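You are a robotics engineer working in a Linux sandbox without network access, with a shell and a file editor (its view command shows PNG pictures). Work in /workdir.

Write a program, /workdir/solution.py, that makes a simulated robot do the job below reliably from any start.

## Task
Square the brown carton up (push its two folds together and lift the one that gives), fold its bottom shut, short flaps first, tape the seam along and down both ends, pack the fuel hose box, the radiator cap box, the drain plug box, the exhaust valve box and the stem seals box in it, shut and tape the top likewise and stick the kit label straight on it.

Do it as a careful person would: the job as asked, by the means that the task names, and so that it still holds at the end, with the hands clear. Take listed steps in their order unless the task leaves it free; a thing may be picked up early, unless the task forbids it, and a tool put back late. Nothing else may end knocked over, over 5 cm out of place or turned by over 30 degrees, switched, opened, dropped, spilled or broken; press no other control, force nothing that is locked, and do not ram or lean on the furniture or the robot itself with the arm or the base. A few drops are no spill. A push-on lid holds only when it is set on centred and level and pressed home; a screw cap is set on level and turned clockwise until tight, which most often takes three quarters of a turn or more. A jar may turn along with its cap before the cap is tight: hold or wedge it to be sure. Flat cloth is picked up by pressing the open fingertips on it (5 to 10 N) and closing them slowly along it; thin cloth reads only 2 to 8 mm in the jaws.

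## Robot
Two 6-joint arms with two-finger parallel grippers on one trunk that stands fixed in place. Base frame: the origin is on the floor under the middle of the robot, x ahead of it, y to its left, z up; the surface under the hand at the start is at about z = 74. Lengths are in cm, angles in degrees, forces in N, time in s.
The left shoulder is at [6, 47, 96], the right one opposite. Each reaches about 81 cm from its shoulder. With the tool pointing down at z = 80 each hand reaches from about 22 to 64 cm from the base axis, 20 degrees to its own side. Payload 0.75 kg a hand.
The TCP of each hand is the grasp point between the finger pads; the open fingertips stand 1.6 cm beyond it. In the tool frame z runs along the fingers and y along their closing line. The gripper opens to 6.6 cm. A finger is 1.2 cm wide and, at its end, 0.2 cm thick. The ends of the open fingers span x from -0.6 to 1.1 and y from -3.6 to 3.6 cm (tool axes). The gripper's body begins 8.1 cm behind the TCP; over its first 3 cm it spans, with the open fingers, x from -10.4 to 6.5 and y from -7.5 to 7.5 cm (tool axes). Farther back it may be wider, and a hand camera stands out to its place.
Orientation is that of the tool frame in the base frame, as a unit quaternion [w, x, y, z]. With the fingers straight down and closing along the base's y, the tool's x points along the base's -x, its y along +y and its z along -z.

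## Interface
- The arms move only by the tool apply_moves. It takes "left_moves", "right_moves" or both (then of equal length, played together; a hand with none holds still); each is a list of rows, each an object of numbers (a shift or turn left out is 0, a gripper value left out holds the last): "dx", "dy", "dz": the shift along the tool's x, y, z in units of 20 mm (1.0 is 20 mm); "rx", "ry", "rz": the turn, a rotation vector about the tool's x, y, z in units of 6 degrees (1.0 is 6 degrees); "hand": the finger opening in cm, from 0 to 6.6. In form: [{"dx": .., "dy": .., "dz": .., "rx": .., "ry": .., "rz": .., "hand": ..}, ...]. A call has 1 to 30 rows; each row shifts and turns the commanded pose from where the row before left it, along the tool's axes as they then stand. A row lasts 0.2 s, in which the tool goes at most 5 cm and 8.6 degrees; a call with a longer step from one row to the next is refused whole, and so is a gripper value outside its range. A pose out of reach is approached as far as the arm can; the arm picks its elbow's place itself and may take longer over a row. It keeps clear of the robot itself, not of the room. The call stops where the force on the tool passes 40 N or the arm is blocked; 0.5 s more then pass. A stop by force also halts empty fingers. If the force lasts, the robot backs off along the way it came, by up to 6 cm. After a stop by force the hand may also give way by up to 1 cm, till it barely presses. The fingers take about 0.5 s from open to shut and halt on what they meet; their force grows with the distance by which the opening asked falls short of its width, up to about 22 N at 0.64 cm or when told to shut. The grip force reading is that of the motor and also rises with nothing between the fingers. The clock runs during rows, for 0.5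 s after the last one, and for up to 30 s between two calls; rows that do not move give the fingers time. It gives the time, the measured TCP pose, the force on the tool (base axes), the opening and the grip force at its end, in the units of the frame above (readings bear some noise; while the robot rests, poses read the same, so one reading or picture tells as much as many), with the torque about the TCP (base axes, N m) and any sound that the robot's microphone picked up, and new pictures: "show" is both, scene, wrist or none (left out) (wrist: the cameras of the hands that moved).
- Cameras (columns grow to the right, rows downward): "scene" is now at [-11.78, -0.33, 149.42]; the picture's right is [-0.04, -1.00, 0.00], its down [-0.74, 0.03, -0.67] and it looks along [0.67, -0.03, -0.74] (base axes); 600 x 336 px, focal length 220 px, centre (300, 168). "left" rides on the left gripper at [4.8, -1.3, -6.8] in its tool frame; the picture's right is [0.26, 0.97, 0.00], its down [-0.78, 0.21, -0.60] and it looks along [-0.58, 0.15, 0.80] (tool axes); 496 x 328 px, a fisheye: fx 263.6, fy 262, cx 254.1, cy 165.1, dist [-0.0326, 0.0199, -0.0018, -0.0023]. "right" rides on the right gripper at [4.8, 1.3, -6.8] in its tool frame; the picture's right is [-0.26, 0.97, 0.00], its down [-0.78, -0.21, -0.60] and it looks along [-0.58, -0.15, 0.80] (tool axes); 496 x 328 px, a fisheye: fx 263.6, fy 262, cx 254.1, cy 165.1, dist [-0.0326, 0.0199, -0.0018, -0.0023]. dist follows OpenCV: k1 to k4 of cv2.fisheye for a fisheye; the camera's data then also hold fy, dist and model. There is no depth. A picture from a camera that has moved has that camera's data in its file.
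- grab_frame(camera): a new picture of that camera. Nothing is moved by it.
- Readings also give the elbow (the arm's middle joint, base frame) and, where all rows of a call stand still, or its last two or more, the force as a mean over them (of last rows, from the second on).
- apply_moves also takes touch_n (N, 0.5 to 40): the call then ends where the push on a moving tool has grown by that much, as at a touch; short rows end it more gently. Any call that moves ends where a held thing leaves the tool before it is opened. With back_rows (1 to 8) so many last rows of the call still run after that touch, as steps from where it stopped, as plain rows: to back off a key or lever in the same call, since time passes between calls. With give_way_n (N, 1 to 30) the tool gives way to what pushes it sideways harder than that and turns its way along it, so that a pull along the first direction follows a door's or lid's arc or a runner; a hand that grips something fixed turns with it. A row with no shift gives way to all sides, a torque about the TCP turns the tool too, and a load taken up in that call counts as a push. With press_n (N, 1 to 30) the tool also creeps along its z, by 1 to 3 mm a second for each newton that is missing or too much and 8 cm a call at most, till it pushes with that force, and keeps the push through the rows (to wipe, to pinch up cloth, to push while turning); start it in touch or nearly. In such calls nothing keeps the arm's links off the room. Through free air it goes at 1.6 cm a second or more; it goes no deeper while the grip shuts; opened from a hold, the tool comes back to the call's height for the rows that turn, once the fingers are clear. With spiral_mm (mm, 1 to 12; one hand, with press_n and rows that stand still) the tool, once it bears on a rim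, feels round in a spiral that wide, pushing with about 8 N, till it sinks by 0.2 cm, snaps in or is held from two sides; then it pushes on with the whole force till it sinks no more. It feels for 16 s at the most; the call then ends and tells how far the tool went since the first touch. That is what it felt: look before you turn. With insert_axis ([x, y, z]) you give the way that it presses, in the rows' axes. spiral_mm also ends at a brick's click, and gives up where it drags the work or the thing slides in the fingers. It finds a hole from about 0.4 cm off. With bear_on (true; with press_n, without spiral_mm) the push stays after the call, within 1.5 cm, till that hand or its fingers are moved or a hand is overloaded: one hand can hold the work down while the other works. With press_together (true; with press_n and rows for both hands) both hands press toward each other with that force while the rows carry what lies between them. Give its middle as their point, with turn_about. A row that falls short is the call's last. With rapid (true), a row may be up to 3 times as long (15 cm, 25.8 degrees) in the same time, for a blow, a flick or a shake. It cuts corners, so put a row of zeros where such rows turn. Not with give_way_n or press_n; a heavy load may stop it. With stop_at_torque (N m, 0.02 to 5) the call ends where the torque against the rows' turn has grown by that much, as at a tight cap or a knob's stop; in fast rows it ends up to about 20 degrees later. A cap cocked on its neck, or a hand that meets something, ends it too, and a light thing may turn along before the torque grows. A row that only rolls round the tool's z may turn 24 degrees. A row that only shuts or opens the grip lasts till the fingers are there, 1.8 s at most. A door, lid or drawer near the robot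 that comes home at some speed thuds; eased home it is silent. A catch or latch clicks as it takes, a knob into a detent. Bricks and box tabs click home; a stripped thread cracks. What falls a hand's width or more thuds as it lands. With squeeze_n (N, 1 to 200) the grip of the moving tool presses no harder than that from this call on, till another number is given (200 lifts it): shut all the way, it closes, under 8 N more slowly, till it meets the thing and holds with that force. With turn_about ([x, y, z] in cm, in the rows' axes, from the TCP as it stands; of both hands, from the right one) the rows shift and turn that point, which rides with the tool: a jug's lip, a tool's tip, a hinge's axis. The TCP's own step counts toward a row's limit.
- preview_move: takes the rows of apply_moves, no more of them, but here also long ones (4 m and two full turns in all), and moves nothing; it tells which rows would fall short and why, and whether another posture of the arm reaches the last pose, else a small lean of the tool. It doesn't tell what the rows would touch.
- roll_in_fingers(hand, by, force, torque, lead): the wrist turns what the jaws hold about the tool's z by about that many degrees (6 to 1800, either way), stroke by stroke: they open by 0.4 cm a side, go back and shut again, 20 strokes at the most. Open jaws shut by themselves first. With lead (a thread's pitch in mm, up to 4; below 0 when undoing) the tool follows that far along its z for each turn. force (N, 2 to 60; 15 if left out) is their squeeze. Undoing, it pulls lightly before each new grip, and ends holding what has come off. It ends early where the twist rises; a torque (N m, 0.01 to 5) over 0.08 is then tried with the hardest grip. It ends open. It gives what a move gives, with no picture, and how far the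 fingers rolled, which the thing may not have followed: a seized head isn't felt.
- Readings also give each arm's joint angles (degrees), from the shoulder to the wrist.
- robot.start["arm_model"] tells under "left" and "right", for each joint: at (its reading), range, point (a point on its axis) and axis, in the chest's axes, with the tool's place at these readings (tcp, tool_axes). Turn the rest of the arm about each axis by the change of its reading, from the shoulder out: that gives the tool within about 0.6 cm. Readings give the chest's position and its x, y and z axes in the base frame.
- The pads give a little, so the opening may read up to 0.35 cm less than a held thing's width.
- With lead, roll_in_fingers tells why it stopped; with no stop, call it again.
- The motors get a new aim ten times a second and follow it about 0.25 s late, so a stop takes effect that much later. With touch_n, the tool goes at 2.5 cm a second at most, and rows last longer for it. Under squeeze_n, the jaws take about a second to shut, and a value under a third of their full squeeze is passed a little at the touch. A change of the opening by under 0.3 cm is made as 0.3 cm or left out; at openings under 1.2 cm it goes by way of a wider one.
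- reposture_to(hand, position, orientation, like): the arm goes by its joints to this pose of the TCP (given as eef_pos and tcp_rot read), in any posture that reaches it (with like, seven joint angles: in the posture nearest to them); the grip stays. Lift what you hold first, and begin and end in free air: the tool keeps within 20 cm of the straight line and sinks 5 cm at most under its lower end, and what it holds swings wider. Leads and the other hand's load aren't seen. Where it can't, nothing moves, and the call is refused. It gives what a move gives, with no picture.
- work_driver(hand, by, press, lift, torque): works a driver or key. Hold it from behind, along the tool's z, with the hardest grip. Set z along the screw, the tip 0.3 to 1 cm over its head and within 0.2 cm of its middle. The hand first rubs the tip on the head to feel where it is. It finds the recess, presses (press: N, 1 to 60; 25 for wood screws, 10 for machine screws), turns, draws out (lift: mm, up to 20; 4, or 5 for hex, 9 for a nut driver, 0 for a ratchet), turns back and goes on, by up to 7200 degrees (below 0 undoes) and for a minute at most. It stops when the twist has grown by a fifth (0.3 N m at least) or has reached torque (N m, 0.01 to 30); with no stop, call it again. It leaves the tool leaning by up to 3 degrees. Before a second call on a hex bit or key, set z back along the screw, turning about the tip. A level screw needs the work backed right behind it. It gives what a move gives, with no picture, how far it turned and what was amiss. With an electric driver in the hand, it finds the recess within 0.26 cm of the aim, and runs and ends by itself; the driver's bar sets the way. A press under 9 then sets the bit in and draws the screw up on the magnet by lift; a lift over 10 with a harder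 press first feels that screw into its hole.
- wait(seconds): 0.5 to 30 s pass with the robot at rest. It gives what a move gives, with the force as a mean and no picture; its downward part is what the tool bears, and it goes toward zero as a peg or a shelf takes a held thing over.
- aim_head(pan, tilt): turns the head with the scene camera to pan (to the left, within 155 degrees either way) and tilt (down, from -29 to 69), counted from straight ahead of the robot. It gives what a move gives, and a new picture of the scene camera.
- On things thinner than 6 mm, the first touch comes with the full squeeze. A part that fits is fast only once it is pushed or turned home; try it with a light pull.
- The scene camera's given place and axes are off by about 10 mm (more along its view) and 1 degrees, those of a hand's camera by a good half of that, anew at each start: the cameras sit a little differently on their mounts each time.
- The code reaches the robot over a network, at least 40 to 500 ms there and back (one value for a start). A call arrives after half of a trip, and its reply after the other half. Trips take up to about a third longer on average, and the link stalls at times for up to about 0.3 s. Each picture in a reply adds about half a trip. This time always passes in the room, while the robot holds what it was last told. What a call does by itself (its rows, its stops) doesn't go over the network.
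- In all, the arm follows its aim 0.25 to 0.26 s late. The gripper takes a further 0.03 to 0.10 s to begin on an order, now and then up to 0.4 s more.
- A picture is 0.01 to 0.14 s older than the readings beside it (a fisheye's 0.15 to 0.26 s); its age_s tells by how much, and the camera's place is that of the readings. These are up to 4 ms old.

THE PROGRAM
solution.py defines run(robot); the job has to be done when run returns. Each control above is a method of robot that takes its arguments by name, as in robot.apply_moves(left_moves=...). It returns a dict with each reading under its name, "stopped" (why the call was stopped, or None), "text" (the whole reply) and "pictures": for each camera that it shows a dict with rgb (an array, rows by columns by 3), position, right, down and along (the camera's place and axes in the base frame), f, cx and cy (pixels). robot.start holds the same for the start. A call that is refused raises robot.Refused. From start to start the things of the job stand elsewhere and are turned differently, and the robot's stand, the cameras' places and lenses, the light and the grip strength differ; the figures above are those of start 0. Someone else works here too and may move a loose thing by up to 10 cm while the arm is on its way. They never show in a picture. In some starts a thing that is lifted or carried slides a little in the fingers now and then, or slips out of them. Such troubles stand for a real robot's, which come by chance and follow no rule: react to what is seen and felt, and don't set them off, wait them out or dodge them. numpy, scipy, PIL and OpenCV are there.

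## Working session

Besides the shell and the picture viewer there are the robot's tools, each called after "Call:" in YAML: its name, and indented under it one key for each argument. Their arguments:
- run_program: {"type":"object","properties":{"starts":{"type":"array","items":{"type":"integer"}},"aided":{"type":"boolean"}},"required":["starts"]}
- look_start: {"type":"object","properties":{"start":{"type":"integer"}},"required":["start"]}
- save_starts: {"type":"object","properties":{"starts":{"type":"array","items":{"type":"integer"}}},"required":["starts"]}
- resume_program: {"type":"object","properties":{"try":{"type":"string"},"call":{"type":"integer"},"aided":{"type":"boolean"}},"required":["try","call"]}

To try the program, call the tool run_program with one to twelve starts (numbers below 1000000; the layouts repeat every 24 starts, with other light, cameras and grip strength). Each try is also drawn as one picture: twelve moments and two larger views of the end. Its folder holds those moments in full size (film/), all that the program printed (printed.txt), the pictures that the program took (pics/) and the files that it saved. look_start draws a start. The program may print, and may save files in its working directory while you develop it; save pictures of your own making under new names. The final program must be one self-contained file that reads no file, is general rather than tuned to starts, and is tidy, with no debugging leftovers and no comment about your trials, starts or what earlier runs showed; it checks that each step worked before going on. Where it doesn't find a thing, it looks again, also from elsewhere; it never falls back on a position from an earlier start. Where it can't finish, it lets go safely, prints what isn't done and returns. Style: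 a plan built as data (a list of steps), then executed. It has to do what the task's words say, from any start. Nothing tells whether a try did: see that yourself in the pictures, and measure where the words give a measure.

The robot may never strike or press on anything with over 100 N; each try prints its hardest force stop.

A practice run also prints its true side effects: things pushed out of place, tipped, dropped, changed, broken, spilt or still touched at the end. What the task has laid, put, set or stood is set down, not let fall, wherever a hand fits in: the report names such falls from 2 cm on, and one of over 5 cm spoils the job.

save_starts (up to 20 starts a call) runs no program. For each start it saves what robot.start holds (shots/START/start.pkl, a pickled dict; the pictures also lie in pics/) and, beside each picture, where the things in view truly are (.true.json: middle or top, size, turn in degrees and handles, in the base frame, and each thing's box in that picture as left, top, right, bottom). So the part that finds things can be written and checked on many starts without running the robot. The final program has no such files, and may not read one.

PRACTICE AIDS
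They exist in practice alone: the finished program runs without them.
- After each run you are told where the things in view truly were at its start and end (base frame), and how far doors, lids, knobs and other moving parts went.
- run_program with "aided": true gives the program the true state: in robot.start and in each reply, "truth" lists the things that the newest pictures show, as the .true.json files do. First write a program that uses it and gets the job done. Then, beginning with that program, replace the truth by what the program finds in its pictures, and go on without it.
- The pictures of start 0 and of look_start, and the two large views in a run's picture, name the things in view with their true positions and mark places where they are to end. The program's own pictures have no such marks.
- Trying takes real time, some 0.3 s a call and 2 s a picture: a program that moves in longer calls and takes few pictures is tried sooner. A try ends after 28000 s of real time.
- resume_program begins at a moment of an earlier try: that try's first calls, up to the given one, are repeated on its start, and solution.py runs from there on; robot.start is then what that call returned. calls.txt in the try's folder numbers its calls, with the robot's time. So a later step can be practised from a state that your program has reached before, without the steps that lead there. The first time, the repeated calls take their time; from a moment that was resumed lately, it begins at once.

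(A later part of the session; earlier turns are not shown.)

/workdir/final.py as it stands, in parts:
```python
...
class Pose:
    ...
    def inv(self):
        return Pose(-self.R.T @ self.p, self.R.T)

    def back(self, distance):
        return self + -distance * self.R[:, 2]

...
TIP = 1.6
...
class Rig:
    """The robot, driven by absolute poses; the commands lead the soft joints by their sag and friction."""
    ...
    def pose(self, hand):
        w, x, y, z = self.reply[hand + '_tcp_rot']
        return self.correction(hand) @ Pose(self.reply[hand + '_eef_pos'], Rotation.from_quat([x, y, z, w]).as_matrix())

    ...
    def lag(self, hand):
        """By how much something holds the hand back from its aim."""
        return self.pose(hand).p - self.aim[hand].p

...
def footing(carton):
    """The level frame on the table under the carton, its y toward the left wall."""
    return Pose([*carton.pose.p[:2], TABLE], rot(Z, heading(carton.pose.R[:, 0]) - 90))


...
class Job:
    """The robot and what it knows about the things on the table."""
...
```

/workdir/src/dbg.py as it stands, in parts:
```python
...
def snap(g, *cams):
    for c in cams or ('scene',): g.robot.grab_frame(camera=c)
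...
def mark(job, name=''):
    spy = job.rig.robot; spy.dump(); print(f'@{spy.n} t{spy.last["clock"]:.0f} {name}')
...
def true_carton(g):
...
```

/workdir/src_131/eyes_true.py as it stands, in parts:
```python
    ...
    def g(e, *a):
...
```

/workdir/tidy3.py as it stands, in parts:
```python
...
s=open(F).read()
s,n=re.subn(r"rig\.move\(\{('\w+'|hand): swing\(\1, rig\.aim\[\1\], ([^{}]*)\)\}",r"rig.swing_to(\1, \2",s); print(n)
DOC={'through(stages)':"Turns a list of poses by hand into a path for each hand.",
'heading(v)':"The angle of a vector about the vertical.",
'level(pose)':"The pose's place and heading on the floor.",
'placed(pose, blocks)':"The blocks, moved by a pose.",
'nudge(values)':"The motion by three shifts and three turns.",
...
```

```bash
cd /workdir && cat src/dbg.py && cat b.sh && sed -n 268,422p final.py
```

```text
from scipy.optimize import least_squares
import pickle, glob, os, sys, types, copy, traceback
np.set_printoptions(precision=1, suppress=True, linewidth=200)
KNOWN = ('stopped','text','clock','truth','pictures','chest position','chest axes','head pan, tilt','stops so far')
Rig.force = lambda s, hand: np.array(s.reply[hand + '_force'])
def rep(g, tag, hands=HANDS):
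    print(tag, end=' ')
    for h in ([hands] if isinstance(hands,str) else hands):
        print(f'{h[0]} e', g.lag(h).round(1), 'F', g.force(h).round().astype(int), 'w%.1f' % g.opening(h), end='  ')
    print(g.heard, g.reply['stopped'] or '')
def truth(g):
    return {n.replace('brown carton ', ''): t for n, t in g.robot.truth.items()}
def snap(g, *cams):
    for c in cams or ('scene',): g.robot.grab_frame(camera=c)
def _key(r): return (r['clock'], tuple(r['left_eef_pos']), tuple(r['right_eef_pos']))
class Spy:
    def __init__(s, robot):
        s._r = robot; s.start = s.last = robot.start; s.Refused = robot.Refused; s.n = 0; s.job = None; s.step = 0
        s.truth = {t['name']: t for t in robot.start.get('truth', [])}
    def __reduce__(s): return (int, ())
    def dump(s):
        with open('state3.pkl', 'ab') as f: pickle.dump((_key(s.last), s.n, s.step, s.truth, pickle.dumps(s.job)), f)
    def __getattr__(s, name):
        f = getattr(s._r, name)
        def call(**kw):
            was = s.last; r = f(**kw); s.n += 1
            if 'left_eef_pos' in r: s.last = r
            PICS.update(r.get('pictures') or {})
            if r.get('stopped') and not ('left the tool' in r['stopped'] and 'fold_short_flaps' in [l.name for l in traceback.extract_stack()]):
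                print('   !! stop at call', s.n, r['stopped'][11:75])
                if 'blocked' in r['stopped']:
                    h = 'left' if 'left hand' in r['stopped'] else 'right'; n = int(re.search(r'row (\d+)', r['stopped'])[1])
                    if len(kw[h + '_moves']) < 30:
                        P = s.job.rig.sent[h]; L = [P.p]
                        for w in kw[h + '_moves'][::-1]: P = P @ Pose(2 * vec(w['dx'], w['dy'], w['dz']), turn_matrix(6 * vec(w['rx'], w['ry'], w['rz']))).inv(); L.insert(0, P.p)
                        print('     cmd', *L[max(0, n - 4):n + 1], 'was', was[h + '_eef_pos'], 'is', r[h + '_eef_pos'], r[h + '_force'], round(r['clock'] - was['clock'], 1))
            if 'short' in r.get('text', ''): print('   !! short at call', s.n, [l[-110:] for l in r['text'].split('\n') if 'short' in l])
            new = {t['name']: t for t in r.get('truth', [])}
            if sum('carton' in n for n in new) >= 4: s.truth = {n: t for n, t in s.truth.items() if 'carton' not in n}
            s.truth.update(new)
            return r
        return call
def mark(job, name=''):
    spy = job.rig.robot; spy.dump(); print(f'@{spy.n} t{spy.last["clock"]:.0f} {name}')
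def states(fn):
    with open(fn, 'rb') as f:
        while True:
            try: yield pickle.load(f)
            except EOFError: break
def picklable():
    m = types.ModuleType('sol'); m.__dict__.update(globals()); sys.modules['sol'] = m
    for v in list(globals().values()):
        if isinstance(v, type) and v.__module__ == Spy.__module__ and v is not Spy: v.__module__ = 'sol'
def run(robot):
    picklable()
    spy = Spy(robot); job = None
    if robot.start['clock'] > 0:
        k = _key(robot.start); best = None
        for fn in sorted(glob.glob('../*/state3.pkl'))[::-1][:400]:
            for e in states(fn):
                d = abs(e[0][0] - k[0]) * 0.01 + np.abs(np.array(e[0][1:]) - np.array(k[1:])).sum()
                if best is None or d < best[0] - 1e-9: best = (d, e, fn)
            if best and best[0] < 1e-6: break
        print('resumed', best[0], best[1][1:3], best[2])
        _, spy.n, spy.step, spy.truth, blob = best[1]; job = pickle.loads(blob); job.rig.robot = spy
    spy.job = job = job or Job(spy); job.__dict__.setdefault('has_label', False)
    if JUMP: spy.step = [f[0].startswith(JUMP) for f in FLAT].index(True)
    fails = {}; prepare(job)
    def where(e): return ' '.join(f'{l.name}:{l.lineno}' for l in traceback.extract_tb(e.__traceback__) if l.name not in ('run', 'require', 'move', 'call', '_traced', '_traced2', '_command'))
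    try:
        while spy.step < len(FLAT) and not any(f[0].startswith(UNTIL) for f in FLAT[:spy.step + 1]):
            name, first, action, *args = FLAT[spy.step]
            try: action(job, *args); spy.step += 1; mark(job, name)
            except (Trouble, spy.Refused) as e:
                print('TROUBLE', where(e), str(e)[:110]); fails[first] = fails.get(first, 0) + 1
                part = PLAN[int(name.split()[0])]; done = False
                for _ in range(2):
                    try: withdraw(job); done = bool(part.done and part.done(job)); break
                    except (Trouble, spy.Refused) as e: print('TROUBLE', where(e), str(e)[:110])
                spy.step = first + done * len(part.steps); mark(job, 'withdrawn')
                if not done and fails[first] >= TRIES: print('GAVE UP'); give_up(job); return
        extra(job); print('DONE')
    except Exception: print('CRASH', traceback.format_exc()[-900:])
    finally: print('END call', spy.n, ' ' * 3000)
FLAT = []; TRIES = 5
for _i, (_, _steps, _) in enumerate(PLAN): FLAT += [(f'{_i} {s[0].__name__}' + ''.join(' ' + a for a in s[1:] if isinstance(a, str)), len(FLAT), *s) for s in _steps]

def true_carton(g):
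    T = truth(g) if not isinstance(g, dict) else g
    sq = [T[w + ' wall']['now'] if w != 'back' else 180 - T['back wall']['now'] for w in WALLS if w + ' wall' in T]
    fl = {(w, e): T[f'{w} {e} flap']['now'] for w in WALLS for e in ENDS if f'{w} {e} flap' in T}
    c = Carton(Pose(), sq[0] if sq else 90, fl); A = []; B = []
    if 'brown carton' in T: A.append(c.wall('front')[0]); B.append(T['brown carton']['centre'])
    for w in WALLS:
        if w + ' wall' in T: A.append(c.wall(w)[0]); B.append(T[w + ' wall']['centre'])
    for (w, e) in fl:
        h, al, d, _ = c.flap(w, e); t = T[f'{w} {e} flap']
        A += [h, h + d * FLAP / 2]; B += [t['pivot'], t['centre']]
    if len(A) < 4: return None
    A = np.array(A); B = np.array(B)
    R = Rotation.align_vectors(B - B.mean(0), A - A.mean(0))[0].as_matrix()
    c.pose = Pose(B.mean(0) - R @ A.mean(0), R); c.res = np.abs(c.pose @ A - B).max(); c.seen = fl; c.sq_seen = bool(sq)
    return c
def cstr(c):
    seen = getattr(c, 'seen', c.flaps)
    f = lambda e: ' '.join(f'{w[0]}{c.flaps[w, e]:.0f}' for w in WALLS if (w, e) in seen and abs(c.flaps[w, e]) > 2)
    return f'p {c.pose.p} yaw {heading(c.pose.R[:,0]):.0f} tilt {np.degrees(np.arccos(np.clip(c.pose.R[2,2],-1,1))):.0f} sq {c.square:.0f} B[{f("bottom")}] T[{f("top")}]'
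def tr(g, *names):
    snap(g); T = truth(g); c = true_carton(g)
    s = cstr(c) if c else 'no carton'
    for n in names:
        if n in T: s += f' | {n[:8]} ' + ' '.join(str(v) for k, v in T[n].items() if k in ('centre', 'yaw', 'tilt'))
    print('     T:', s)
def true_gun(g, guess):
    t=truth(g).get('red tape gun')
    if not t: return None
    def f(x):
        P=Pose(guess.p+x[:3],turn_matrix(x[3:])@guess.R)
        m=-P.R[:,1]
        return np.r_[P@[5,14.1,0]-t['centre'],P@[3.3,23.4,0]-t['handles'][0],0.1*wrap(heading(m)-t['yaw'])*np.hypot(*m[:2]),0.1*(np.degrees(np.arccos(min(1,P.R[2,2])))-t['tilt']),x[3:]*0.002]
    x=least_squares(f,np.zeros(6)+.01).x
    return Pose(guess.p+x[:3],turn_matrix(x[3:])@guess.R)
def true_pose(g, name):
    t = truth(g).get(name)
    return t and Pose(t['centre'], rot(Z, t['yaw']))
def record(g, kind, arg, *cams):
    pics = {c: g.robot.grab_frame(camera=c)['pictures'][c] for c in cams}
    who = [l.name for l in traceback.extract_stack()]; who = who[who.index('run') + 1]
    with open('rec.pkl', 'ab') as f:
        pickle.dump(dict(kind=kind, who=who, n=g.robot.n, arg=arg, pics=pics, truth=truth(g), reply={k: v for k, v in g.reply.items() if k not in ('pictures', 'truth')}), f)
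def merged_carton(g, guess):
    c = true_carton(g); seen = dict.fromkeys(c.flaps, np.nan) | c.seen
    c = Carton(c.pose, c.square, seen).carried(Pose()); guess = min(np.atleast_1d(guess), key=lambda o: o.pose.gap(c.pose)[1])
    c.flaps = {k: guess.flaps[k] if np.isnan(v) else v for k, v in c.flaps.items()}
    return c
UNTIL = 'zzz'; JUMP = ''
def extra(job): pass
def prepare(job): pass
TRACE = {}
_move = Rig.move
LEANS = []
def _traced(s, paths, **k):
    try: return _traced2(s, paths, **k)
    finally:
        if LEANS and max(l for h, l in LEANS) > 25: print('   lean', max(LEANS, key=lambda e: e[1]), [f'{l.name}:{l.lineno}' for l in traceback.extract_stack()][-2], file=sys.__stdout__ if 'dry' in sys.argv[0] else None)
        LEANS.clear()
        names = [l.name for l in traceback.extract_stack()]
        if any(n.startswith(('tape_', 'tear_')) for n in names):
            HEARD.append(s.heard.replace('heard:', '').replace('rip', 'r').replace('snap', 'S').replace(',', '').replace(' ', '') + '|' * (k.get('speed') == 3))
        elif s.heard or max(max(np.linalg.norm(s.lag(h)) / LOUD, np.linalg.norm(s.force(h)) / 32) for h in paths) > 0.9: rep(s, '  ' + [f'{l.name}:{l.lineno}' for l in traceback.extract_stack() if l.name not in ('press', '_pressed', 'grip', 'approach', 'roll', 'lower', 'brace')][-2], list(paths))
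HEARD = []; LOUD = 3.3
_sight = sight_roller
def roller_text(job):
    s = job.rig; c = true_carton(s); Q = deck(c).inv() @ true_gun(s, s.pose('right') @ job.hold.inv())
    return Q.p, deck(c), f'ln{heading((Q.R[2, 1], Q.R[0, 1])):.0f} c{(c.pose.p - job.bench.p) @ job.bench.R[:, :2]}'
def sight_roller(job, point, inward):
    m = _sight(job, point, inward); s = job.rig; k = [i for i in range(3) if not inward[i]]; est = deck(job.carton).inv() @ m; t = 'est %s' % est[k]
    if getattr(s.robot, 'truth', None): p, top, t = roller_text(job); t = f'{p} e{(est - p)[k]} {t}'
    HEARD.append(f' {t} lag %.1f ' % -(s.lag('right') @ deck(job.carton).R @ inward))
    return m
_stroke = stroke
def stroke(job, *a, **k):
    try: _stroke(job, *a, **k)
    finally: print('  tape', ''.join(HEARD)); HEARD.clear()
def _traced2(s, paths, **k):
    who = [l.name for l in traceback.extract_stack() if l.name in TRACE]
    if not who or k.get('rest'): return _move(s, paths, **k)
    every = TRACE[who[-1]]; paths = {h: p if isinstance(p, list) else [p] for h, p in paths.items()}
    for i in range(0, max(map(len, paths.values())), every):
        part = {h: p[i:i + every] for h, p in paths.items() if len(p) > i}
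        ok = _move(s, part, **k); hd = s.heard; snap(s); c = true_carton(s)
        print(f'#{s.robot.n}', ' '.join(f'{h[0]}{s.lag(h).round(1)}' for h in part), hd, watch(s, c))
    return True
Rig.move = _traced
def watch(g, c):
    job = g.robot.job
    if g.load['right'] and hasattr(job, 'hold') and c:
        P = true_gun(g, g.pose('right') @ job.hold.inv()); Q = deck(c).inv() @ P
        return f'roller {Q.p} lean {heading((Q.R[2,1], Q.R[0,1])):.0f} c {c.pose.p[:2]} ' + cstr(c).split(' sq ')[1]
    return cstr(c) if c else ''
#!/bin/bash
# the debug build; `cp final.py solution.py` is the clean one
cd /workdir; cat final.py src/eyes_true.py src/dbg.py src/x.py > solution.py; python3 -c "import ast;ast.parse(open('/workdir/solution.py').read())"
    return steps


class Rig:
    """The robot, driven by absolute poses; the commands lead the soft joints by their sag and friction."""

    def __init__(self, robot):
        self.robot, self.reply = robot, robot.start
        self.load = dict.fromkeys(HANDS, 0.0)
        self.zero = {hand: np.zeros(6) for hand in HANDS}
        self.heard = ''
        self.aim = {hand: self.pose(hand) for hand in HANDS}
        self.sent = dict(self.aim)
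        self.lead = {hand: np.zeros(6) for hand in HANDS}

    def rebase(self):
        """Commands both hands anew to where they stand."""
        for hand in HANDS:
            try:
                self.anchor(hand, self.pose(hand), self.joints(hand))
            except self.robot.Refused:
                self.aim[hand], self.sent[hand] = self.pose(hand), self.correction(hand).inv() @ self.pose(hand)

    def correction(self, hand):
        """The motion from where the motors read the hand to where it is."""
        return pose_for(hand, self.joints(hand)) @ pose_for(hand, self.joints(hand) - self.zero[hand]).inv()

    def pose(self, hand):
        w, x, y, z = self.reply[hand + '_tcp_rot']
        return self.correction(hand) @ Pose(self.reply[hand + '_eef_pos'], Rotation.from_quat([x, y, z, w]).as_matrix())

    def joints(self, hand):
        return np.delete(self.reply[hand + '_joint angles'], 2) + self.zero[hand]

    def opening(self, hand):
        return self.reply[hand + '_gripper_width']

    def lag(self, hand):
        """By how much something holds the hand back from its aim."""
        return self.pose(hand).p - self.aim[hand].p

    def anchor(self, hand, pose, like=None):
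        """Goes to a pose in free air by an absolute command, from which later rows count."""
        q = joints_for(hand, pose, like) - self.zero[hand]
        sent = pose_for(hand, q - sag_and_friction(hand, q, self.load[hand])[0])
        x, y, z, w = Rotation.from_matrix(sent.R).as_quat()
        self.reply = self.robot.reposture_to(hand=hand, position=sent.p.tolist(), orientation=[w, x, y, z],
                                             like=np.insert(q, 2, 0).tolist())
        self.aim[hand], self.sent[hand], self.lead[hand] = pose, sent, np.zeros(6)

    def _command(self, hand, track):
        """The commands that make the hand follow a track of poses."""
        q, commands = joints_for(hand, self.aim[hand], self.joints(hand)), []
        for pose in track:
            before, q = q, joints_for(hand, pose, q)
            if q is not None and abs(q[5]) < 190:
                q[5] = np.clip(q[5], -172.5, 172.5)
            if joint_room(q) < min(2, joint_room(before) - 0.1):
                raise Trouble(f'the {hand} hand cannot reach {np.round(pose.p)}')
            sag, friction = sag_and_friction(hand, q, self.load[hand])
            self.lead[hand] = np.clip(self.lead[hand] + (q - before) / 0.25, -1, 1)
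            commands.append(pose_for(hand, q - self.zero[hand] - sag + friction * self.lead[hand]))
        return commands

    def move(self, paths, speed=15.0, spin=35.0, grip=None, rest=0, stalls=0, **options):
        """Leads each hand of `paths` through its poses, in step."""
        paths = {hand: [self.aim[hand]] + [within_reach(hand, pose) for pose in np.atleast_1d(path)]
                 for hand, path in paths.items()}
        tracks = in_step(paths, 0.2 * speed, 0.2 * spin)
        leads = {hand: self._command(hand, tracks[hand]) for hand in paths}
        commands = in_step({hand: [self.sent[hand]] + lead + lead[-1:] * rest for hand, lead in leads.items()},
                           *LONGEST_ROW, [hand for hand in paths if self.load[hand]])
        rows = {}
        for hand, poses in commands.items():
            poses = [self.sent[hand]] + poses
            rows[hand] = [self._row(a.inv() @ b, (grip or {}).get(hand)) for a, b in zip(poses, poses[1:])]
            self.aim[hand], self.sent[hand] = paths[hand][-1], poses[-1]
        self.heard, openings = '', {hand: self.opening(hand) for hand in paths}
        for first in range(0, len(poses) - 1, 30):
            moves = {hand + '_moves': rows[hand][first:first + 30] for hand in rows}
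            self.reply = self.robot.apply_moves(**moves, **options)
            self.heard += ' '.join(line for line in self.reply['text'].splitlines() if line.startswith('heard'))
            stop = self.reply['stopped']
            if 'short by' in self.reply['text'] and not stop:
                self.rebase()
                short = max(self.aim[hand].gap(path[-1])[0] for hand, path in paths.items())
                return require(short < 2.5, 'a pose is out of reach')
            if stop:
                self.rebase()
                row = first + int(re.search(r'row (\d+)', stop)[1])
                gaps = [[sum(pose.gap(commands[hand][row - 1])) for pose in leads[hand]] for hand in paths]
                done = np.sum(gaps, axis=0).argmin()
                if 'left the tool' in stop:
                    if not grip and any(self.opening(hand) <= max(0.1, openings[hand] / 2) for hand in paths):
                        raise Slip('the held thing slipped out')
                else:
                    sagged = all(np.hypot(*(self.aim[hand].p - tracks[hand][done].p)[:2]) < 4 for hand in paths)
                    patience = 5 if any(self.load[hand] for hand in paths) else 1
                    require('blocked;' in stop and sagged and stalls < patience, f'a move was stopped: {stop}')
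                    speed, spin, stalls = 1.5, 6, stalls + 1
                remaining = {hand: track[done:] for hand, track in tracks.items()}
                return self.move(remaining, speed=speed, spin=spin, grip=grip, rest=rest, stalls=stalls, **options)

    def swing_to(self, hand, goal, *further, **options):
        """Brings a hand to a goal with all its joints turning evenly, and straight on through further poses."""
        self.move({hand: swing(hand, self.aim[hand], goal) + list(further)}, **options)

    def escape(self, hand, pose):
        """Moves a hand toward a pose, as far as its joints allow."""
        q = joints_for(hand, self.aim[hand], self.joints(hand))
        goal = joints_for(hand, within_reach(hand, pose), q)
        if goal is not None:
            goal = np.clip(goal, *(JOINT_RANGE + (4, -4)).T)
            self.move({hand: [pose_for(hand, q + share * (goal - q)) for share in np.linspace(0.1, 1, 10)]}, speed=8)

    def unwind(self, hand, pose):
        """Brings a hand through free air to a pose, from whatever posture its wrist is in."""
        q = self.joints(hand)
        if q[4] > 10 and abs(q[[3, 5]]).max() < 160:
            return self.swing_to(hand, pose, spin=25)
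        try:
            self.anchor(hand, pose)
        except self.robot.Refused:
            self.escape(hand, self.aim[hand] + vec(8, 20 * np.sign(SHOULDER[hand][1]), 4))
            self.anchor(hand, pose)

    def press(self, poses, depth, limit, strain):
        """Moves the hands to poses(depth), deeper and deeper till they are held back by `strain`; returns the depth."""
        while True:
            here, deeper = poses(depth), poses(depth + 1)
            self.move(here, speed=4)
            held = np.mean([self.lag(hand) @ (here[hand].p - deeper[hand].p) for hand in here])
            if held > strain - 0.15 or depth >= limit:
                return depth
            depth = min(limit, depth + strain + 0.15 - max(held, 0))

    def lower(self, hand, pose, doubt):
        """Sets a held thing down at a pose, or where it meets something up to `doubt` higher."""
        try:
            self.press(lambda depth: {hand: pose + -depth * Z}, -doubt, 0, 0.7)
        except Trouble:
            if self.pose(hand).gap(pose)[0] > 3:
                raise

    @staticmethod
    def _row(step, opening):
        row = dict(zip(('dx', 'dy', 'dz', 'rx', 'ry', 'rz'), map(float, [*step.p / 2, *turn_vector(step.R) / 6])))
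        return row if opening is None else {**row, 'hand': float(opening)}

    def grip(self, openings, **options):
        self.move({hand: self.aim[hand] for hand in openings}, grip=openings, rest=1, **options)


# ---------------------------------------------------------------- the shapes of the things
```

```bash
cd /workdir && cat > src/x.py <<'EOF'
UNTIL = '2 stand_up'; TRIES = 3
_x_mv = Rig.move
def _x_move(s, paths, **k):
    top = traceback.extract_stack()[-2].name == 'break_open'
    try: _x_mv(s, paths, **k)
    finally:
        if top and k.get('speed') in (8, 4, 5):
            snap(s); c = true_carton(s); g = footing(c)
            print(f'  v{k["speed"]} sq {c.square:.1f} tipR', g.inv() @ s.pose('right').back(-TIP).p, 'lagR', s.lag('right'), 'lagL', s.lag('left'), 'c', g.p[:2])
Rig.move = _x_move
_x_sc = Job.see_carton
def _x_see(job):
    c = _x_sc(job)
    if traceback.extract_stack()[-2].name == 'break_open': mark(job, f'seen sq {c.square:.1f} true {true_carton(job.rig).square:.1f}')
    return c
Job.see_carton = _x_see
EOF
cat src/eyes_true.py | head -60; ./b.sh; grep -n "break_open\|slide_flat" final.py; sed -n 1975,2080p final.py
```

```text
RealEyes = Eyes
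def cerr(c, t):
    if c.pose.gap(t.pose)[1] > 120:
        o = dict(zip(WALLS, WALLS[2:] + WALLS[:2])); c = Carton(c.pose @ Pose(R=rot(Z, 180)), c.square, {(o[w], e): a for (w, e), a in c.flaps.items()})
    d = np.r_[c.pose.p - t.pose.p, c.pose.gap(t.pose)[1], (c.square - t.square) * t.sq_seen, [c.flaps[w, t.end] - t.seen.get((w, t.end), c.flaps[w, t.end]) for w in WALLS]]
    if min(c.upper('long')) > 70: d[[6, 8]] = 0
    return d
def perr(P, T, per=180): return None if P is None or T is None else np.r_[P.p - T.p, wrap(heading(P.R[:, 0]) - heading(T.R[:, 0]), per)]
def judge(e, kind, a, res):
    g = e.rig; m = np.round(e.match, 2) if hasattr(e, 'match') else ''
    def say(name, P, T, tol=0.7):
        d = perr(P, T)
        if P is None or d is not None and (abs(d) > [tol, tol, tol, 6 * tol]).any(): print('   EYE', kind, name[:9], d, m)
    if kind == 'carton':
        t = true_carton(g)
        if t and res:
            d = cerr(res, t); print('     T:', cstr(t), f'EYE {d} {m}' if (abs(d) > [.9, .9, .9, 3, 4, 22, 22, 22, 22]).any() else '')
    if kind == 'taped' and res < 1: print('   taped', a[2], round(res, 2))
    if kind == 'boxes':
        for n in a[0]: say(n, (res or {}).get(n), true_pose(g, n), 1.5)
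    if kind == 'box': say(a[0], res, true_pose(g, a[0]))
    if kind in ('gun', 'near_gun'): say('', res, res and true_gun(g, res), 1)
    if kind in ('label', 'near_label', 'laid_label', 'held_label'): say('', res, true_pose(g, 'kit label'))
    if kind == 'laid_label': P = a[0].inv() @ true_pose(g, 'kit label'); print('label off', P.p, round(heading(P.R[:, 0])), m)
    if kind == 'held_gun' and 'sight_roller' not in [l.name for l in traceback.extract_stack()]:
        G = g.pose('right') @ res.inv(); P = true_gun(g, G); top = deck(true_carton(g)).inv(); gap = res.gap(gun_grip(46))
        if abs(top.R @ (G.p - P.p)).max() > 1.2 or gap[0] > 1.5 or gap[1] > 14: print('  gun at', top @ P.p, 'eye', top.R @ (G.p - P.p), 'hold', res.p, round(heading(-res.R[1:, 2])), np.array(gap), m)
def _watch(kind):
    f = getattr(Eyes, kind)
    def g(e, *a):
        if not isinstance(e.rig.robot, Spy) or PICS.get('busy'): return f(e, *a)
        PICS.clear(); PICS['busy'] = 1; res = None; arg = copy.deepcopy(a) if kind != 'calibrate' else None
        if kind == 'calibrate':
            raw = [(n, q, dict(f=v.focal[0], fy=v.focal[1], cx=v.centre[0] + .5, cy=v.centre[1] + .5, dist=v.dist, rgb=v.rgb.astype(np.uint8)), v.pose) for n, q, v in a[0]]
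        try: res = f(e, *a)
        finally:
            del PICS['busy']; who = [l.name for l in traceback.extract_stack()]; who = who[who.index('run') + 1]
            if kind == 'calibrate': arg = raw, e.grey, e.mount, e.rig.zero, e.table
            with open(f'rec{e.rig.robot.n // 150}.pkl', 'ab') as fh:
                pickle.dump(dict(kind=kind, who=who, n=e.rig.robot.n, args=arg, res=res, pics=dict(PICS), truth=truth(e.rig), reply={k: v for k, v in e.rig.reply.items() if k not in ('pictures', 'truth')}), fh)
        if e.rig.robot.truth:
            try:
                if kind == 'calibrate': print('cal %.2f' % e.match, res.pose.p - true_carton(e.rig).pose.p)
                judge(e, kind, a, res)
            except Exception as x: print('judge', x)
        return res
    setattr(Eyes, kind, g)
PICS = {}
for _k in list(vars(Eyes)):
    if _k[0] != '_' and _k not in ('view', 'on_table'): _watch(_k)
1269:def slide_flat(job):
1309:def break_open(job):
2041:    Part('square the carton up', [(slide_flat,), (break_open,), (stand_up,), (true_up,)]),
    require(Pose.gap(*see_laid_label(job))[1] < 6, 'the label is askew')


# ---------------------------------------------------------------- after a trouble

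def back_off(rig, hand):
    """Opens a hand a little and draws it back and up."""
    rig.grip({hand: min(OPEN, rig.opening(hand) + 2)})
    back = rig.aim[hand].back(5)
    rig.escape(hand, back + np.clip(102 - back.p[2], 0, 10) * Z)


def withdraw(job):
    """After a trouble: puts down what the hands hold, takes them clear and looks at the carton anew."""
    rig = job.rig
    rig.rebase()
    if rig.load['right'] and holds_gun(rig):
        away = unit((rig.aim['right'].p - job.carton.pose.p) * (1, 1, 0))
        rig.escape('right', rig.aim['right'] + (1.5 * away + 2 * Z))
        rig.escape('right', rig.aim['right'] + vec(-3, -3, 10))
        back_off(rig, 'left')
        rig.unwind('left', READY['left'])
        rig.unwind('right', beside_carton(job))
        lay_gun_down(job)
    if job.taken_at and 1.5 < rig.opening('left') < 6:
        rig.move({'left': rig.aim['left'] + max(0, 98 - rig.aim['left'].p[2]) * Z}, speed=8)
        set_box_down(job, job.taken_at)
    rig.load['right'], job.taken_at = 0, None
    empty = ['left'] if job.has_label else HANDS
    for hand in empty:
        back_off(rig, hand)
    for hand in empty:
        rig.unwind(hand, READY[hand])
    if job.has_label:
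        rig.move({'right': straight(rig.aim['right'] + 6 * Z, over_feeder(job.label))})
    if job.carton:
        if max(job.carton.upper('long')) > 70:
            job.outcomes.append(job.carton.folded(dict(zip(PAIRS['long'], np.minimum(job.carton.upper('long'), 53)))))
        elif job.carton.stands and job.carton.end == 'bottom':
            job.outcomes += [Carton(job.carton.pose, square) for square in (90, 55)]
        job.see_carton()


def give_up(job):
    """Sets down what a hand may still hold, right where it is, and takes the hands clear."""
    rig = job.rig
    for hand in HANDS:
        with suppress(Trouble, rig.robot.Refused):
            at = rig.aim[hand]
            if 1.5 < rig.opening(hand) < 6 and (rig.load[hand] or hand == 'left' and job.taken_at):
                rig.press(lambda depth: {hand: at + -depth * Z}, 1, at.p[2] - TABLE - TIP, 1)
        with suppress(Trouble, rig.robot.Refused):
            rig.grip({hand: OPEN})
            rig.load[hand] = 0
            back_off(rig, hand)


# ---------------------------------------------------------------- the plan

# A step is an action and its arguments; done(job) tells after a trouble whether the part is done all the same.
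Part = namedtuple('Part', 'name steps done', defaults=[None])
TAPING = [(hold_seam,), (take_gun,), (tape_far_end,), (tape_along_seam,), (tape_near_end,), (tear_tape_off,),
          (lay_gun_down,), (check_tape,)]
PLAN = [
    Part('look over the table', [(survey,)]),
    Part('make room for the carton', [(make_room,)]),
    Part('square the carton up', [(slide_flat,), (break_open,), (stand_up,), (true_up,)]),
    Part('shut and tape its bottom', [(turn_for_taping,), (true_up,), (break_short_creases,),
                                      (fold_short_flaps, HANDS), (push_long_flaps, HANDS, 0), *TAPING], is_taped),
    Part('turn it over', [(roll_over, 0), (roll_over, 1), (spread_flaps, 'long'), (spread_flaps, 'short')]),
    *[Part(f'pack the {name}', [(pack, name)], partial(is_packed, name)) for name in PACKING],
    Part('shut and tape its top', [(turn_for_taping,), (fold_short_flaps, ['right']), (fold_long_top_flaps,),
                                   *TAPING], is_taped),
    Part('lay the label on it', [(take_label,), (lay_label,)], is_labelled),
    Part('press the label on', [(press_label,)]),
    Part('put the tape gun back', [(put_gun_back,)]),
]
ATTEMPTS = 8


def carry_out(job, part):
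    """Runs the steps of one part of the plan, from the first again after a trouble; tells whether it got done."""
    for attempt in range(ATTEMPTS + 1):
        try:
            if attempt:
                withdraw(job)
                if part.done and part.done(job):
                    return True
            if attempt < ATTEMPTS:
                for action, *args in part.steps:
                    action(job, *args)
                return True
        except Exception as trouble:
            print(f'Trouble trying to {part.name}: {trouble}.')
    return False


def run(robot):
    job = Job(robot)
    for number, part in enumerate(PLAN):
        if not carry_out(job, part):
            give_up(job)
            return print(f'Not done: {"; ".join(part.name for part in PLAN[number:])}.')
    print('The job is done.')
```

Call:
run_program:
  starts: [6012,6015]
  aided: true

```text
start 6012: the program ran to its end; ended at 204 s after 106 calls; force stops 0; side effects: none; picture: runs/156_start6012/film.png
truly, at the start (base frame, cm): brown carton middle [34.4, 8.9, 74.2], turned -81.0 degrees; fuel hose box middle [46.9, 27.6, 76.0], turned 152.0 degrees; brown carton inside top [30.0, 8.2, 82.8], turned -81.0 degrees; radiator cap box middle [44.8, 45.4, 76.0], turned -115.0 degrees; drain plug box middle [32.7, 30.0, 75.3], turned -56.0 degrees; exhaust valve box middle [63.5, 33.6, 75.4], turned 7.0 degrees; stem seals box middle [59.6, 40.6, 75.1], turned 93.0 degrees; kit label middle [56.4, -36.2, 81.5], turned -105.0 degrees; brown carton back bottom flap middle [27.9, -9.3, 75.2], turned to 0.0 degrees (shut 90.0, open 0.0); brown carton back wall middle [37.1, -7.9, 75.2], turned to 178.0 degrees (shut 90.0, open 0.0); brown carton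 front bottom flap middle [25.2, 7.4, 74.2], turned to 0.0 degrees (shut 90.0, open 0.0); brown carton left bottom flap middle [25.0, 11.0, 74.9], turned to 0.0 degrees (shut 90.0, open 0.0); brown carton left wall middle [33.9, 12.4, 74.9], turned to 2.0 degrees (shut 90.0, open 0.0); brown carton back top flap middle [46.4, -6.4, 75.2], turned to 0.0 degrees (shut 90.0, open 0.0); brown carton front top flap middle [43.7, 10.4, 74.2], turned to 0.0 degrees (shut 90.0, open 0.0); brown carton left top flap middle [42.8, 13.8, 74.9], turned to 0.0 degrees (shut 90.0, open 0.0)
truly, at the end (base frame, cm): fuel hose box middle [36.2, 66.2, 76.0], turned -180.0 degrees; brown carton inside top [41.1, 11.1, 82.8], turned -89.0 degrees; radiator cap box middle [44.8, 45.4, 76.0], turned -115.0 degrees; drain plug box middle [50.1, 65.9, 75.3], turned 1.0 degrees; exhaust valve box middle [43.3, 56.7, 75.4], turned 7.0 degrees; stem seals box middle [59.6, 40.6, 75.1], turned 93.0 degrees; kit label middle [56.4, -36.2, 81.5], turned -105.0 degrees; red tape gun middle [41.5, -42.2, 76.9], turned 87.0 degrees; brown carton left bottom flap middle [36.5, 15.9, 79.1], turned to 0.0 degrees (shut 90.0, open 0.0); brown carton left wall middle [45.5, 16.1, 79.1], turned to 32.3 degrees (shut 90.0, open 0.0); brown carton right bottom flap middle [37.1, -8.3, 78.7], turned to -0.0 degrees (shut 90.0, open 0.0); brown carton back bottom flap middle [36.6, -3.4, 83.6], turned to 0.0 degrees (shut 90.0, open 0.0); brown carton front bottom flap middle [36.2, 11.0, 74.2], turned to 0.1 degrees (shut 90.0, open 0.0); brown carton left top flap middle [54.5, 16.3, 79.1], turned to 0.0 degrees (shut 90.0, open 0.0); brown carton right wall middle [46.1, -8.1, 78.8], turned to 32.3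 degrees (shut 90.0, open 0.0); label feeder middle [59.0, -36.8, 77.7], turned -105.0 degrees
truly, parts that move: brown carton back bottom flap turns from 90 (shut) to 0 (open) degrees: 0 at the start, 0 to 0 on the way, 0 at the end; brown carton back wall turns from 90 (shut) to 0 (open) degrees: 178 at the start, 78.6 to 178 on the way, 147.7 at the end; brown carton front bottom flap turns from 90 (shut) to 0 (open) degrees: 0 at the start, 0 to 0.1 on the way, 0.1 at the end; brown carton left bottom flap turns from 90 (shut) to 0 (open) degrees: 0 at the start, 0 to 0 on the way, 0 at the end; brown carton left wall turns from 90 (shut) to 0 (open) degrees: 2 at the start, 2 to 101.4 on the way, 32.3 at the end; brown carton back top flap turns from 90 (shut) to 0 (open) degrees: 0 at the start, 0 to 0 on the way, 0 at the end; brown carton front top flap turns from 90 (shut) to 0 (open) degrees: 0 at the start, 0 to 0.6 on the way, 0.6 at the end; brown carton left top flap turns from 90 (shut) to 0 (open) degrees: 0 at the start, 0 to 0 on the way, 0 at the end

start 6015: the program ran to its end; ended at 377 s after 180 calls; force stops 1, the hardest at 40 N; side effects: none; picture: runs/156_start6015/film.png
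truly, at the start (base frame, cm): brown carton middle [31.9, -1.6, 74.2], turned -90.0 degrees; fuel hose box middle [52.4, -8.0, 76.0], turned -119.0 degrees; brown carton inside top [27.4, -1.6, 82.8], turned -90.0 degrees; radiator cap box middle [38.8, 27.2, 76.0], turned -124.0 degrees; drain plug box middle [26.9, 20.0, 75.3], turned -76.0 degrees; exhaust valve box middle [62.4, 16.9, 75.4], turned -177.0 degrees; stem seals box middle [31.9, 42.4, 75.1], turned -74.0 degrees; kit label middle [42.2, -41.7, 81.5], turned -87.0 degrees; brown carton back wall middle [32.0, -18.6, 75.2], turned to 178.0 degrees (shut 90.0, open 0.0); brown carton back top flap middle [41.4, -18.5, 75.2], turned to 0.0 degrees (shut 90.0, open 0.0); brown carton back bottom flap middle [22.6, -18.7, 75.2], turned to 0.0 degrees (shut 90.0, open 0.0); brown carton left wall middle [31.9, 1.9, 74.9], turned to 2.0 degrees (shut 90.0, open 0.0); brown carton front top flap middle [41.3, -1.6, 74.2], turned to 0.0 degrees (shut 90.0, open 0.0); brown carton front bottom flap middle [22.5, -1.7, 74.2], turned to 0.0 degrees (shut 90.0, open 0.0); brown carton left top flap middle [40.9, 2.0, 74.9], turned to 0.0 degrees (shut 90.0, open 0.0); brown carton left bottom flap middle [22.9, 1.8, 74.9], turned to 0.0 degrees (shut 90.0, open 0.0)
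truly, at the end (base frame, cm): fuel hose box middle [54.4, 44.2, 76.0], turned -90.0 degrees; brown carton inside top [41.7, 11.0, 82.8], turned -91.0 degrees; radiator cap box middle [44.4, 54.1, 76.0], turned -90.0 degrees; drain plug box middle [32.4, 55.8, 75.3], turned 0.0 degrees; exhaust valve box middle [58.5, 55.6, 75.4], turned 180.0 degrees; stem seals box middle [31.9, 42.4, 75.1], turned -74.0 degrees; kit label middle [42.2, -41.7, 81.5], turned -87.0 degrees; brown carton left bottom flap middle [37.2, 15.8, 78.9], turned to 0.0 degrees (shut 90.0, open 0.0); label feeder middle [44.8, -41.5, 77.7], turned -87.0 degrees; red tape gun middle [29.2, -51.0, 76.9], turned 89.0 degrees; brown carton left wall middle [46.2, 15.7, 78.9], turned to 30.8 degrees (shut 90.0, open 0.0); brown carton right bottom flap middle [36.8, -8.4, 78.6], turned to -0.0 degrees (shut 90.0, open 0.0); brown carton front bottom flap middle [36.7, 11.0, 74.2], turned to 0.2 degrees (shut 90.0, open 0.0); brown carton back bottom flap middle [36.5, -3.5, 83.3], turned to 0.0 degrees (shut 90.0, open 0.0); brown carton right wall middle [45.8, -8.5, 78.6], turned to 30.8 degrees (shut 90.0, open 0.0); brown carton left top flap middle [55.2, 15.5, 78.9], turned to 0.0 degrees (shut 90.0, open 0.0)
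truly, parts that move: brown carton back wall turns from 90 (shut) to 0 (open) degrees: 178 at the start, 79.3 to 178 on the way, 149.2 at the end; brown carton back top flap turns from 90 (shut) to 0 (open) degrees: 0 at the start, 0 to 0 on the way, 0 at the end; brown carton back bottom flap turns from 90 (shut) to 0 (open) degrees: 0 at the start, 0 to 0 on the way, 0 at the end; brown carton left wall turns from 90 (shut) to 0 (open) degrees: 2 at the start, 2 to 100.7 on the way, 30.8 at the end; brown carton front top flap turns from 90 (shut) to 0 (open) degrees: 0 at the start, 0 to 0 on the way, 0 at the end; brown carton front bottom flap turns from 90 (shut) to 0 (open) degrees: 0 at the start, 0 to 0.3 on the way, 0.2 at the end; brown carton left top flap turns from 90 (shut) to 0 (open) degrees: 0 at the start, 0 to 0 on the way, 0 at the end; brown carton left bottom flap turns from 90 (shut) to 0 (open) degrees: 0 at the start, 0 to 0 on the way, 0 at the end
```

```bash
cd /workdir && for s in 6012 6015; do echo == $s; sed -n '/make_room/,$p' runs/156_start$s/printed.txt | cut -c1-150 | grep -v "^     T:" ; done
```

```text
== 6012
@81 t165 1 make_room
@89 t178 2 slide_flat
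@90 t178 seen sq 2.0 true 2.0
  v8 sq 2.0 tipR [  0.  -22.3   1.4] lagR [0.2 0.3 0.9] lagL [0.2 0.1 0.2] c [46.3  2.1]
  v4 sq 2.0 tipR [ -0.1 -20.8   0.5] lagR [ 0.1 -0.2  0.1] lagL [0.1 0.1 0.1] c [46.2  2.9]
  v4 sq 2.0 tipR [  0.6 -20.8   0.6] lagR [ 1.  -1.7  0.1] lagL [ 0.4  0.8 -0. ] c [46.3  3.6]
  v4 sq 59.5 tipR [  0.3 -16.9  14.5] lagR [ 0.5 -0.5  0.5] lagL [ 0.2  0.7 -0.3] c [46.1  7.4]
@101 t191 seen sq 57.5 true 59.5
  v5 sq 101.4 tipR [  0.5 -11.5  17.3] lagR [ 0.6 -0.2  1.7] lagL [ 0.4  0.7 -0.1] c [46.1 12.8]
@106 t204 seen sq 32.6 true 32.3
@106 t204 2 break_open
DONE
END call 106                                                                                                                                          
== 6015
@139 t306 1 make_room
  _x_move:2316 l e [-0.1 -0.1  0.8] F [-5 10 17] w6.6  r e [0.1 0.  0.9] F [ -8 -12  28] w6.6   
   !! stop at call 145 row 3 (right hand): the force on the tool passed its limit at 40
TROUBLE slide_flat:1283 _x_move:2316 a move was stopped: stopped in row 3 (right hand): the force on the tool passed its limit at 40 N (the reading
@156 t337 withdrawn
@163 t351 2 slide_flat
@164 t351 seen sq 2.0 true 2.0
  v8 sq 2.0 tipR [ -0.5 -22.1   0.6] lagR [-0.1 -0.   0.1] lagL [ 0.  -0.1  0.3] c [46.2  1.7]
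  v4 sq 2.0 tipR [ -0.1 -20.2   0.6] lagR [ 0.2 -0.5  0.1] lagL [ 0.  -0.1  0.2] c [46.2  2. ]
  v4 sq 2.0 tipR [  0.3 -20.1   0.6] lagR [ 0.7 -1.1  0.1] lagL [ 0.4  0.8 -0. ] c [46.4  3.5]
  v4 sq 57.6 tipR [  0.4 -16.3  14.3] lagR [ 0.5 -0.5  0.3] lagL [ 0.1  0.5 -0.3] c [46.2  6.8]
@175 t364 seen sq 57.0 true 57.6
  v5 sq 100.7 tipR [  0.3 -10.9  17.1] lagR [ 0.6 -0.1  1.5] lagL [0.3 0.4 0. ] c [46.4 12.3]
@180 t376 seen sq 31.9 true 30.8
@180 t376 2 break_open
DONE
END call 180                                                                                                                                          
```

```bash
cd /workdir && for s in 6012 6015; do echo == $s; cat runs/154_start$s/printed.txt | cut -c1-250; ls runs/154_start$s; ls runs/154_start$s/pics | wc -l; done; sed -n 80,135p runs/154_start6012/calls.txt | cut -c1-170
```

```text
== 6012
Trouble trying to square the carton up: a move was stopped: stopped in row 6 (right hand): the force on the tool passed its limit at 40 N (the readings are from after the stop); the commanded pose is now the measured one.
Trouble trying to square the carton up: the flat carton does not open.
The job is done.
calls.txt
film
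film.png
pics
printed.txt
solution.py
392
== 6015
Trouble trying to square the carton up: a move was stopped: stopped in row 3 (right hand): the force on the tool passed its limit at 40 N (the readings are from after the stop); the commanded pose is now the measured one.
Trouble trying to square the carton up: the flat carton does not open.
The job is done.
calls.txt
film
film.png
pics
printed.txt
solution.py
390
80 163.0 s grab_frame
81 165.9 s apply_moves
82 166.0 s grab_frame
83 169.9 s apply_moves
84 170.0 s grab_frame
85 174.1 s apply_moves
86 174.8 s apply_moves
87 177.6 s apply_moves
88 179.2 s apply_moves
89 179.3 s grab_frame
90 180.3 s grab_frame
91 182.1 s apply_moves
92 182.1 s grab_frame
93 184.3 s apply_moves
94 185.7 s apply_moves
95 187.0 s apply_moves
96 192.2 s apply_moves
97 192.3 s grab_frame
98 196.2 s apply_moves
99 200.6 s apply_moves
100 200.7 s grab_frame
101 205.8 s apply_moves
102 205.8 s grab_frame
103 208.0 s apply_moves
104 209.3 s apply_moves
105 210.5 s apply_moves
106 211.3 s apply_moves
107 216.1 s apply_moves
108 216.2 s grab_frame
109 220.1 s apply_moves
110 224.6 s apply_moves
111 224.7 s grab_frame
112 229.8 s apply_moves
113 229.8 s grab_frame
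114 232.2 s apply_moves
115 233.0 s reposture_to
116 233.8 s reposture_to
117 234.5 s reposture_to
118 235.3 s reposture_to
119 236.3 s apply_moves
120 238.9 s apply_moves
121 240.1 s apply_moves
122 242.6 s apply_moves
123 248.1 s apply_moves
124 253.5 s apply_moves
125 253.6 s grab_frame
126 254.6 s grab_frame
127 255.0 s grab_frame
128 259.2 s apply_moves
129 259.3 s grab_frame
130 261.5 s apply_moves
131 262.9 s apply_moves
132 264.1 s apply_moves
133 269.1 s apply_moves
134 269.1 s grab_frame
135 273.1 s apply_moves
```

```bash
cd /workdir && cat at.py | head -30; ./at.py 154_start6012:92:s 154_start6012:97:s 154_start6012:100:s 154_start6012:108:s 154_start6012:111:s 154_start6012:134:s
```

```text
#!/usr/bin/env python3
# at.py RUN:CALL:cam[:step] ...: the recorded picture of that camera at or before a call (step -1: the one before, 1: the next)
from rec import *
ims=[]
for a in sys.argv[1:]:
    run,call,cam,*st=a.split(':'); cam={'s':'scene','l':'left','r':'right'}[cam]
    R=[r for r in recs(run) if cam in r['pics'] and r['run']==run]; i=max(i for i,r in enumerate(R) if r['n']<=int(call))+int(st[0] if st else 0); r=R[i]; im=r['pics'][cam]['rgb']
    im=cv2.resize(im[40:260,140:460] if cam=='scene' else im[::-1,::-1],(400,275),interpolation=cv2.INTER_CUBIC); cv2.putText(im,f'{run[4:]} {r["n"]} {r["kind"]}',(3,12),0,.4,(255,255,0)); ims.append(im)
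sheet(ims,min(3,len(ims)))Traceback (most recent call last):
  File "/workdir/./at.py", line 7, in <module>
    R=[r for r in recs(run) if cam in r['pics'] and r['run']==run]; i=max(i for i,r in enumerate(R) if r['n']<=int(call))+int(st[0] if st else 0); r=R[i]; im=r['pics'][cam]['rgb']
                                                                      ~~~^^^^^^^^^^^^^^^^^^^^^^^^^^^^^^^^^^^^^^^^^^^^^^^^
ValueError: max() iterable argument is empty
```

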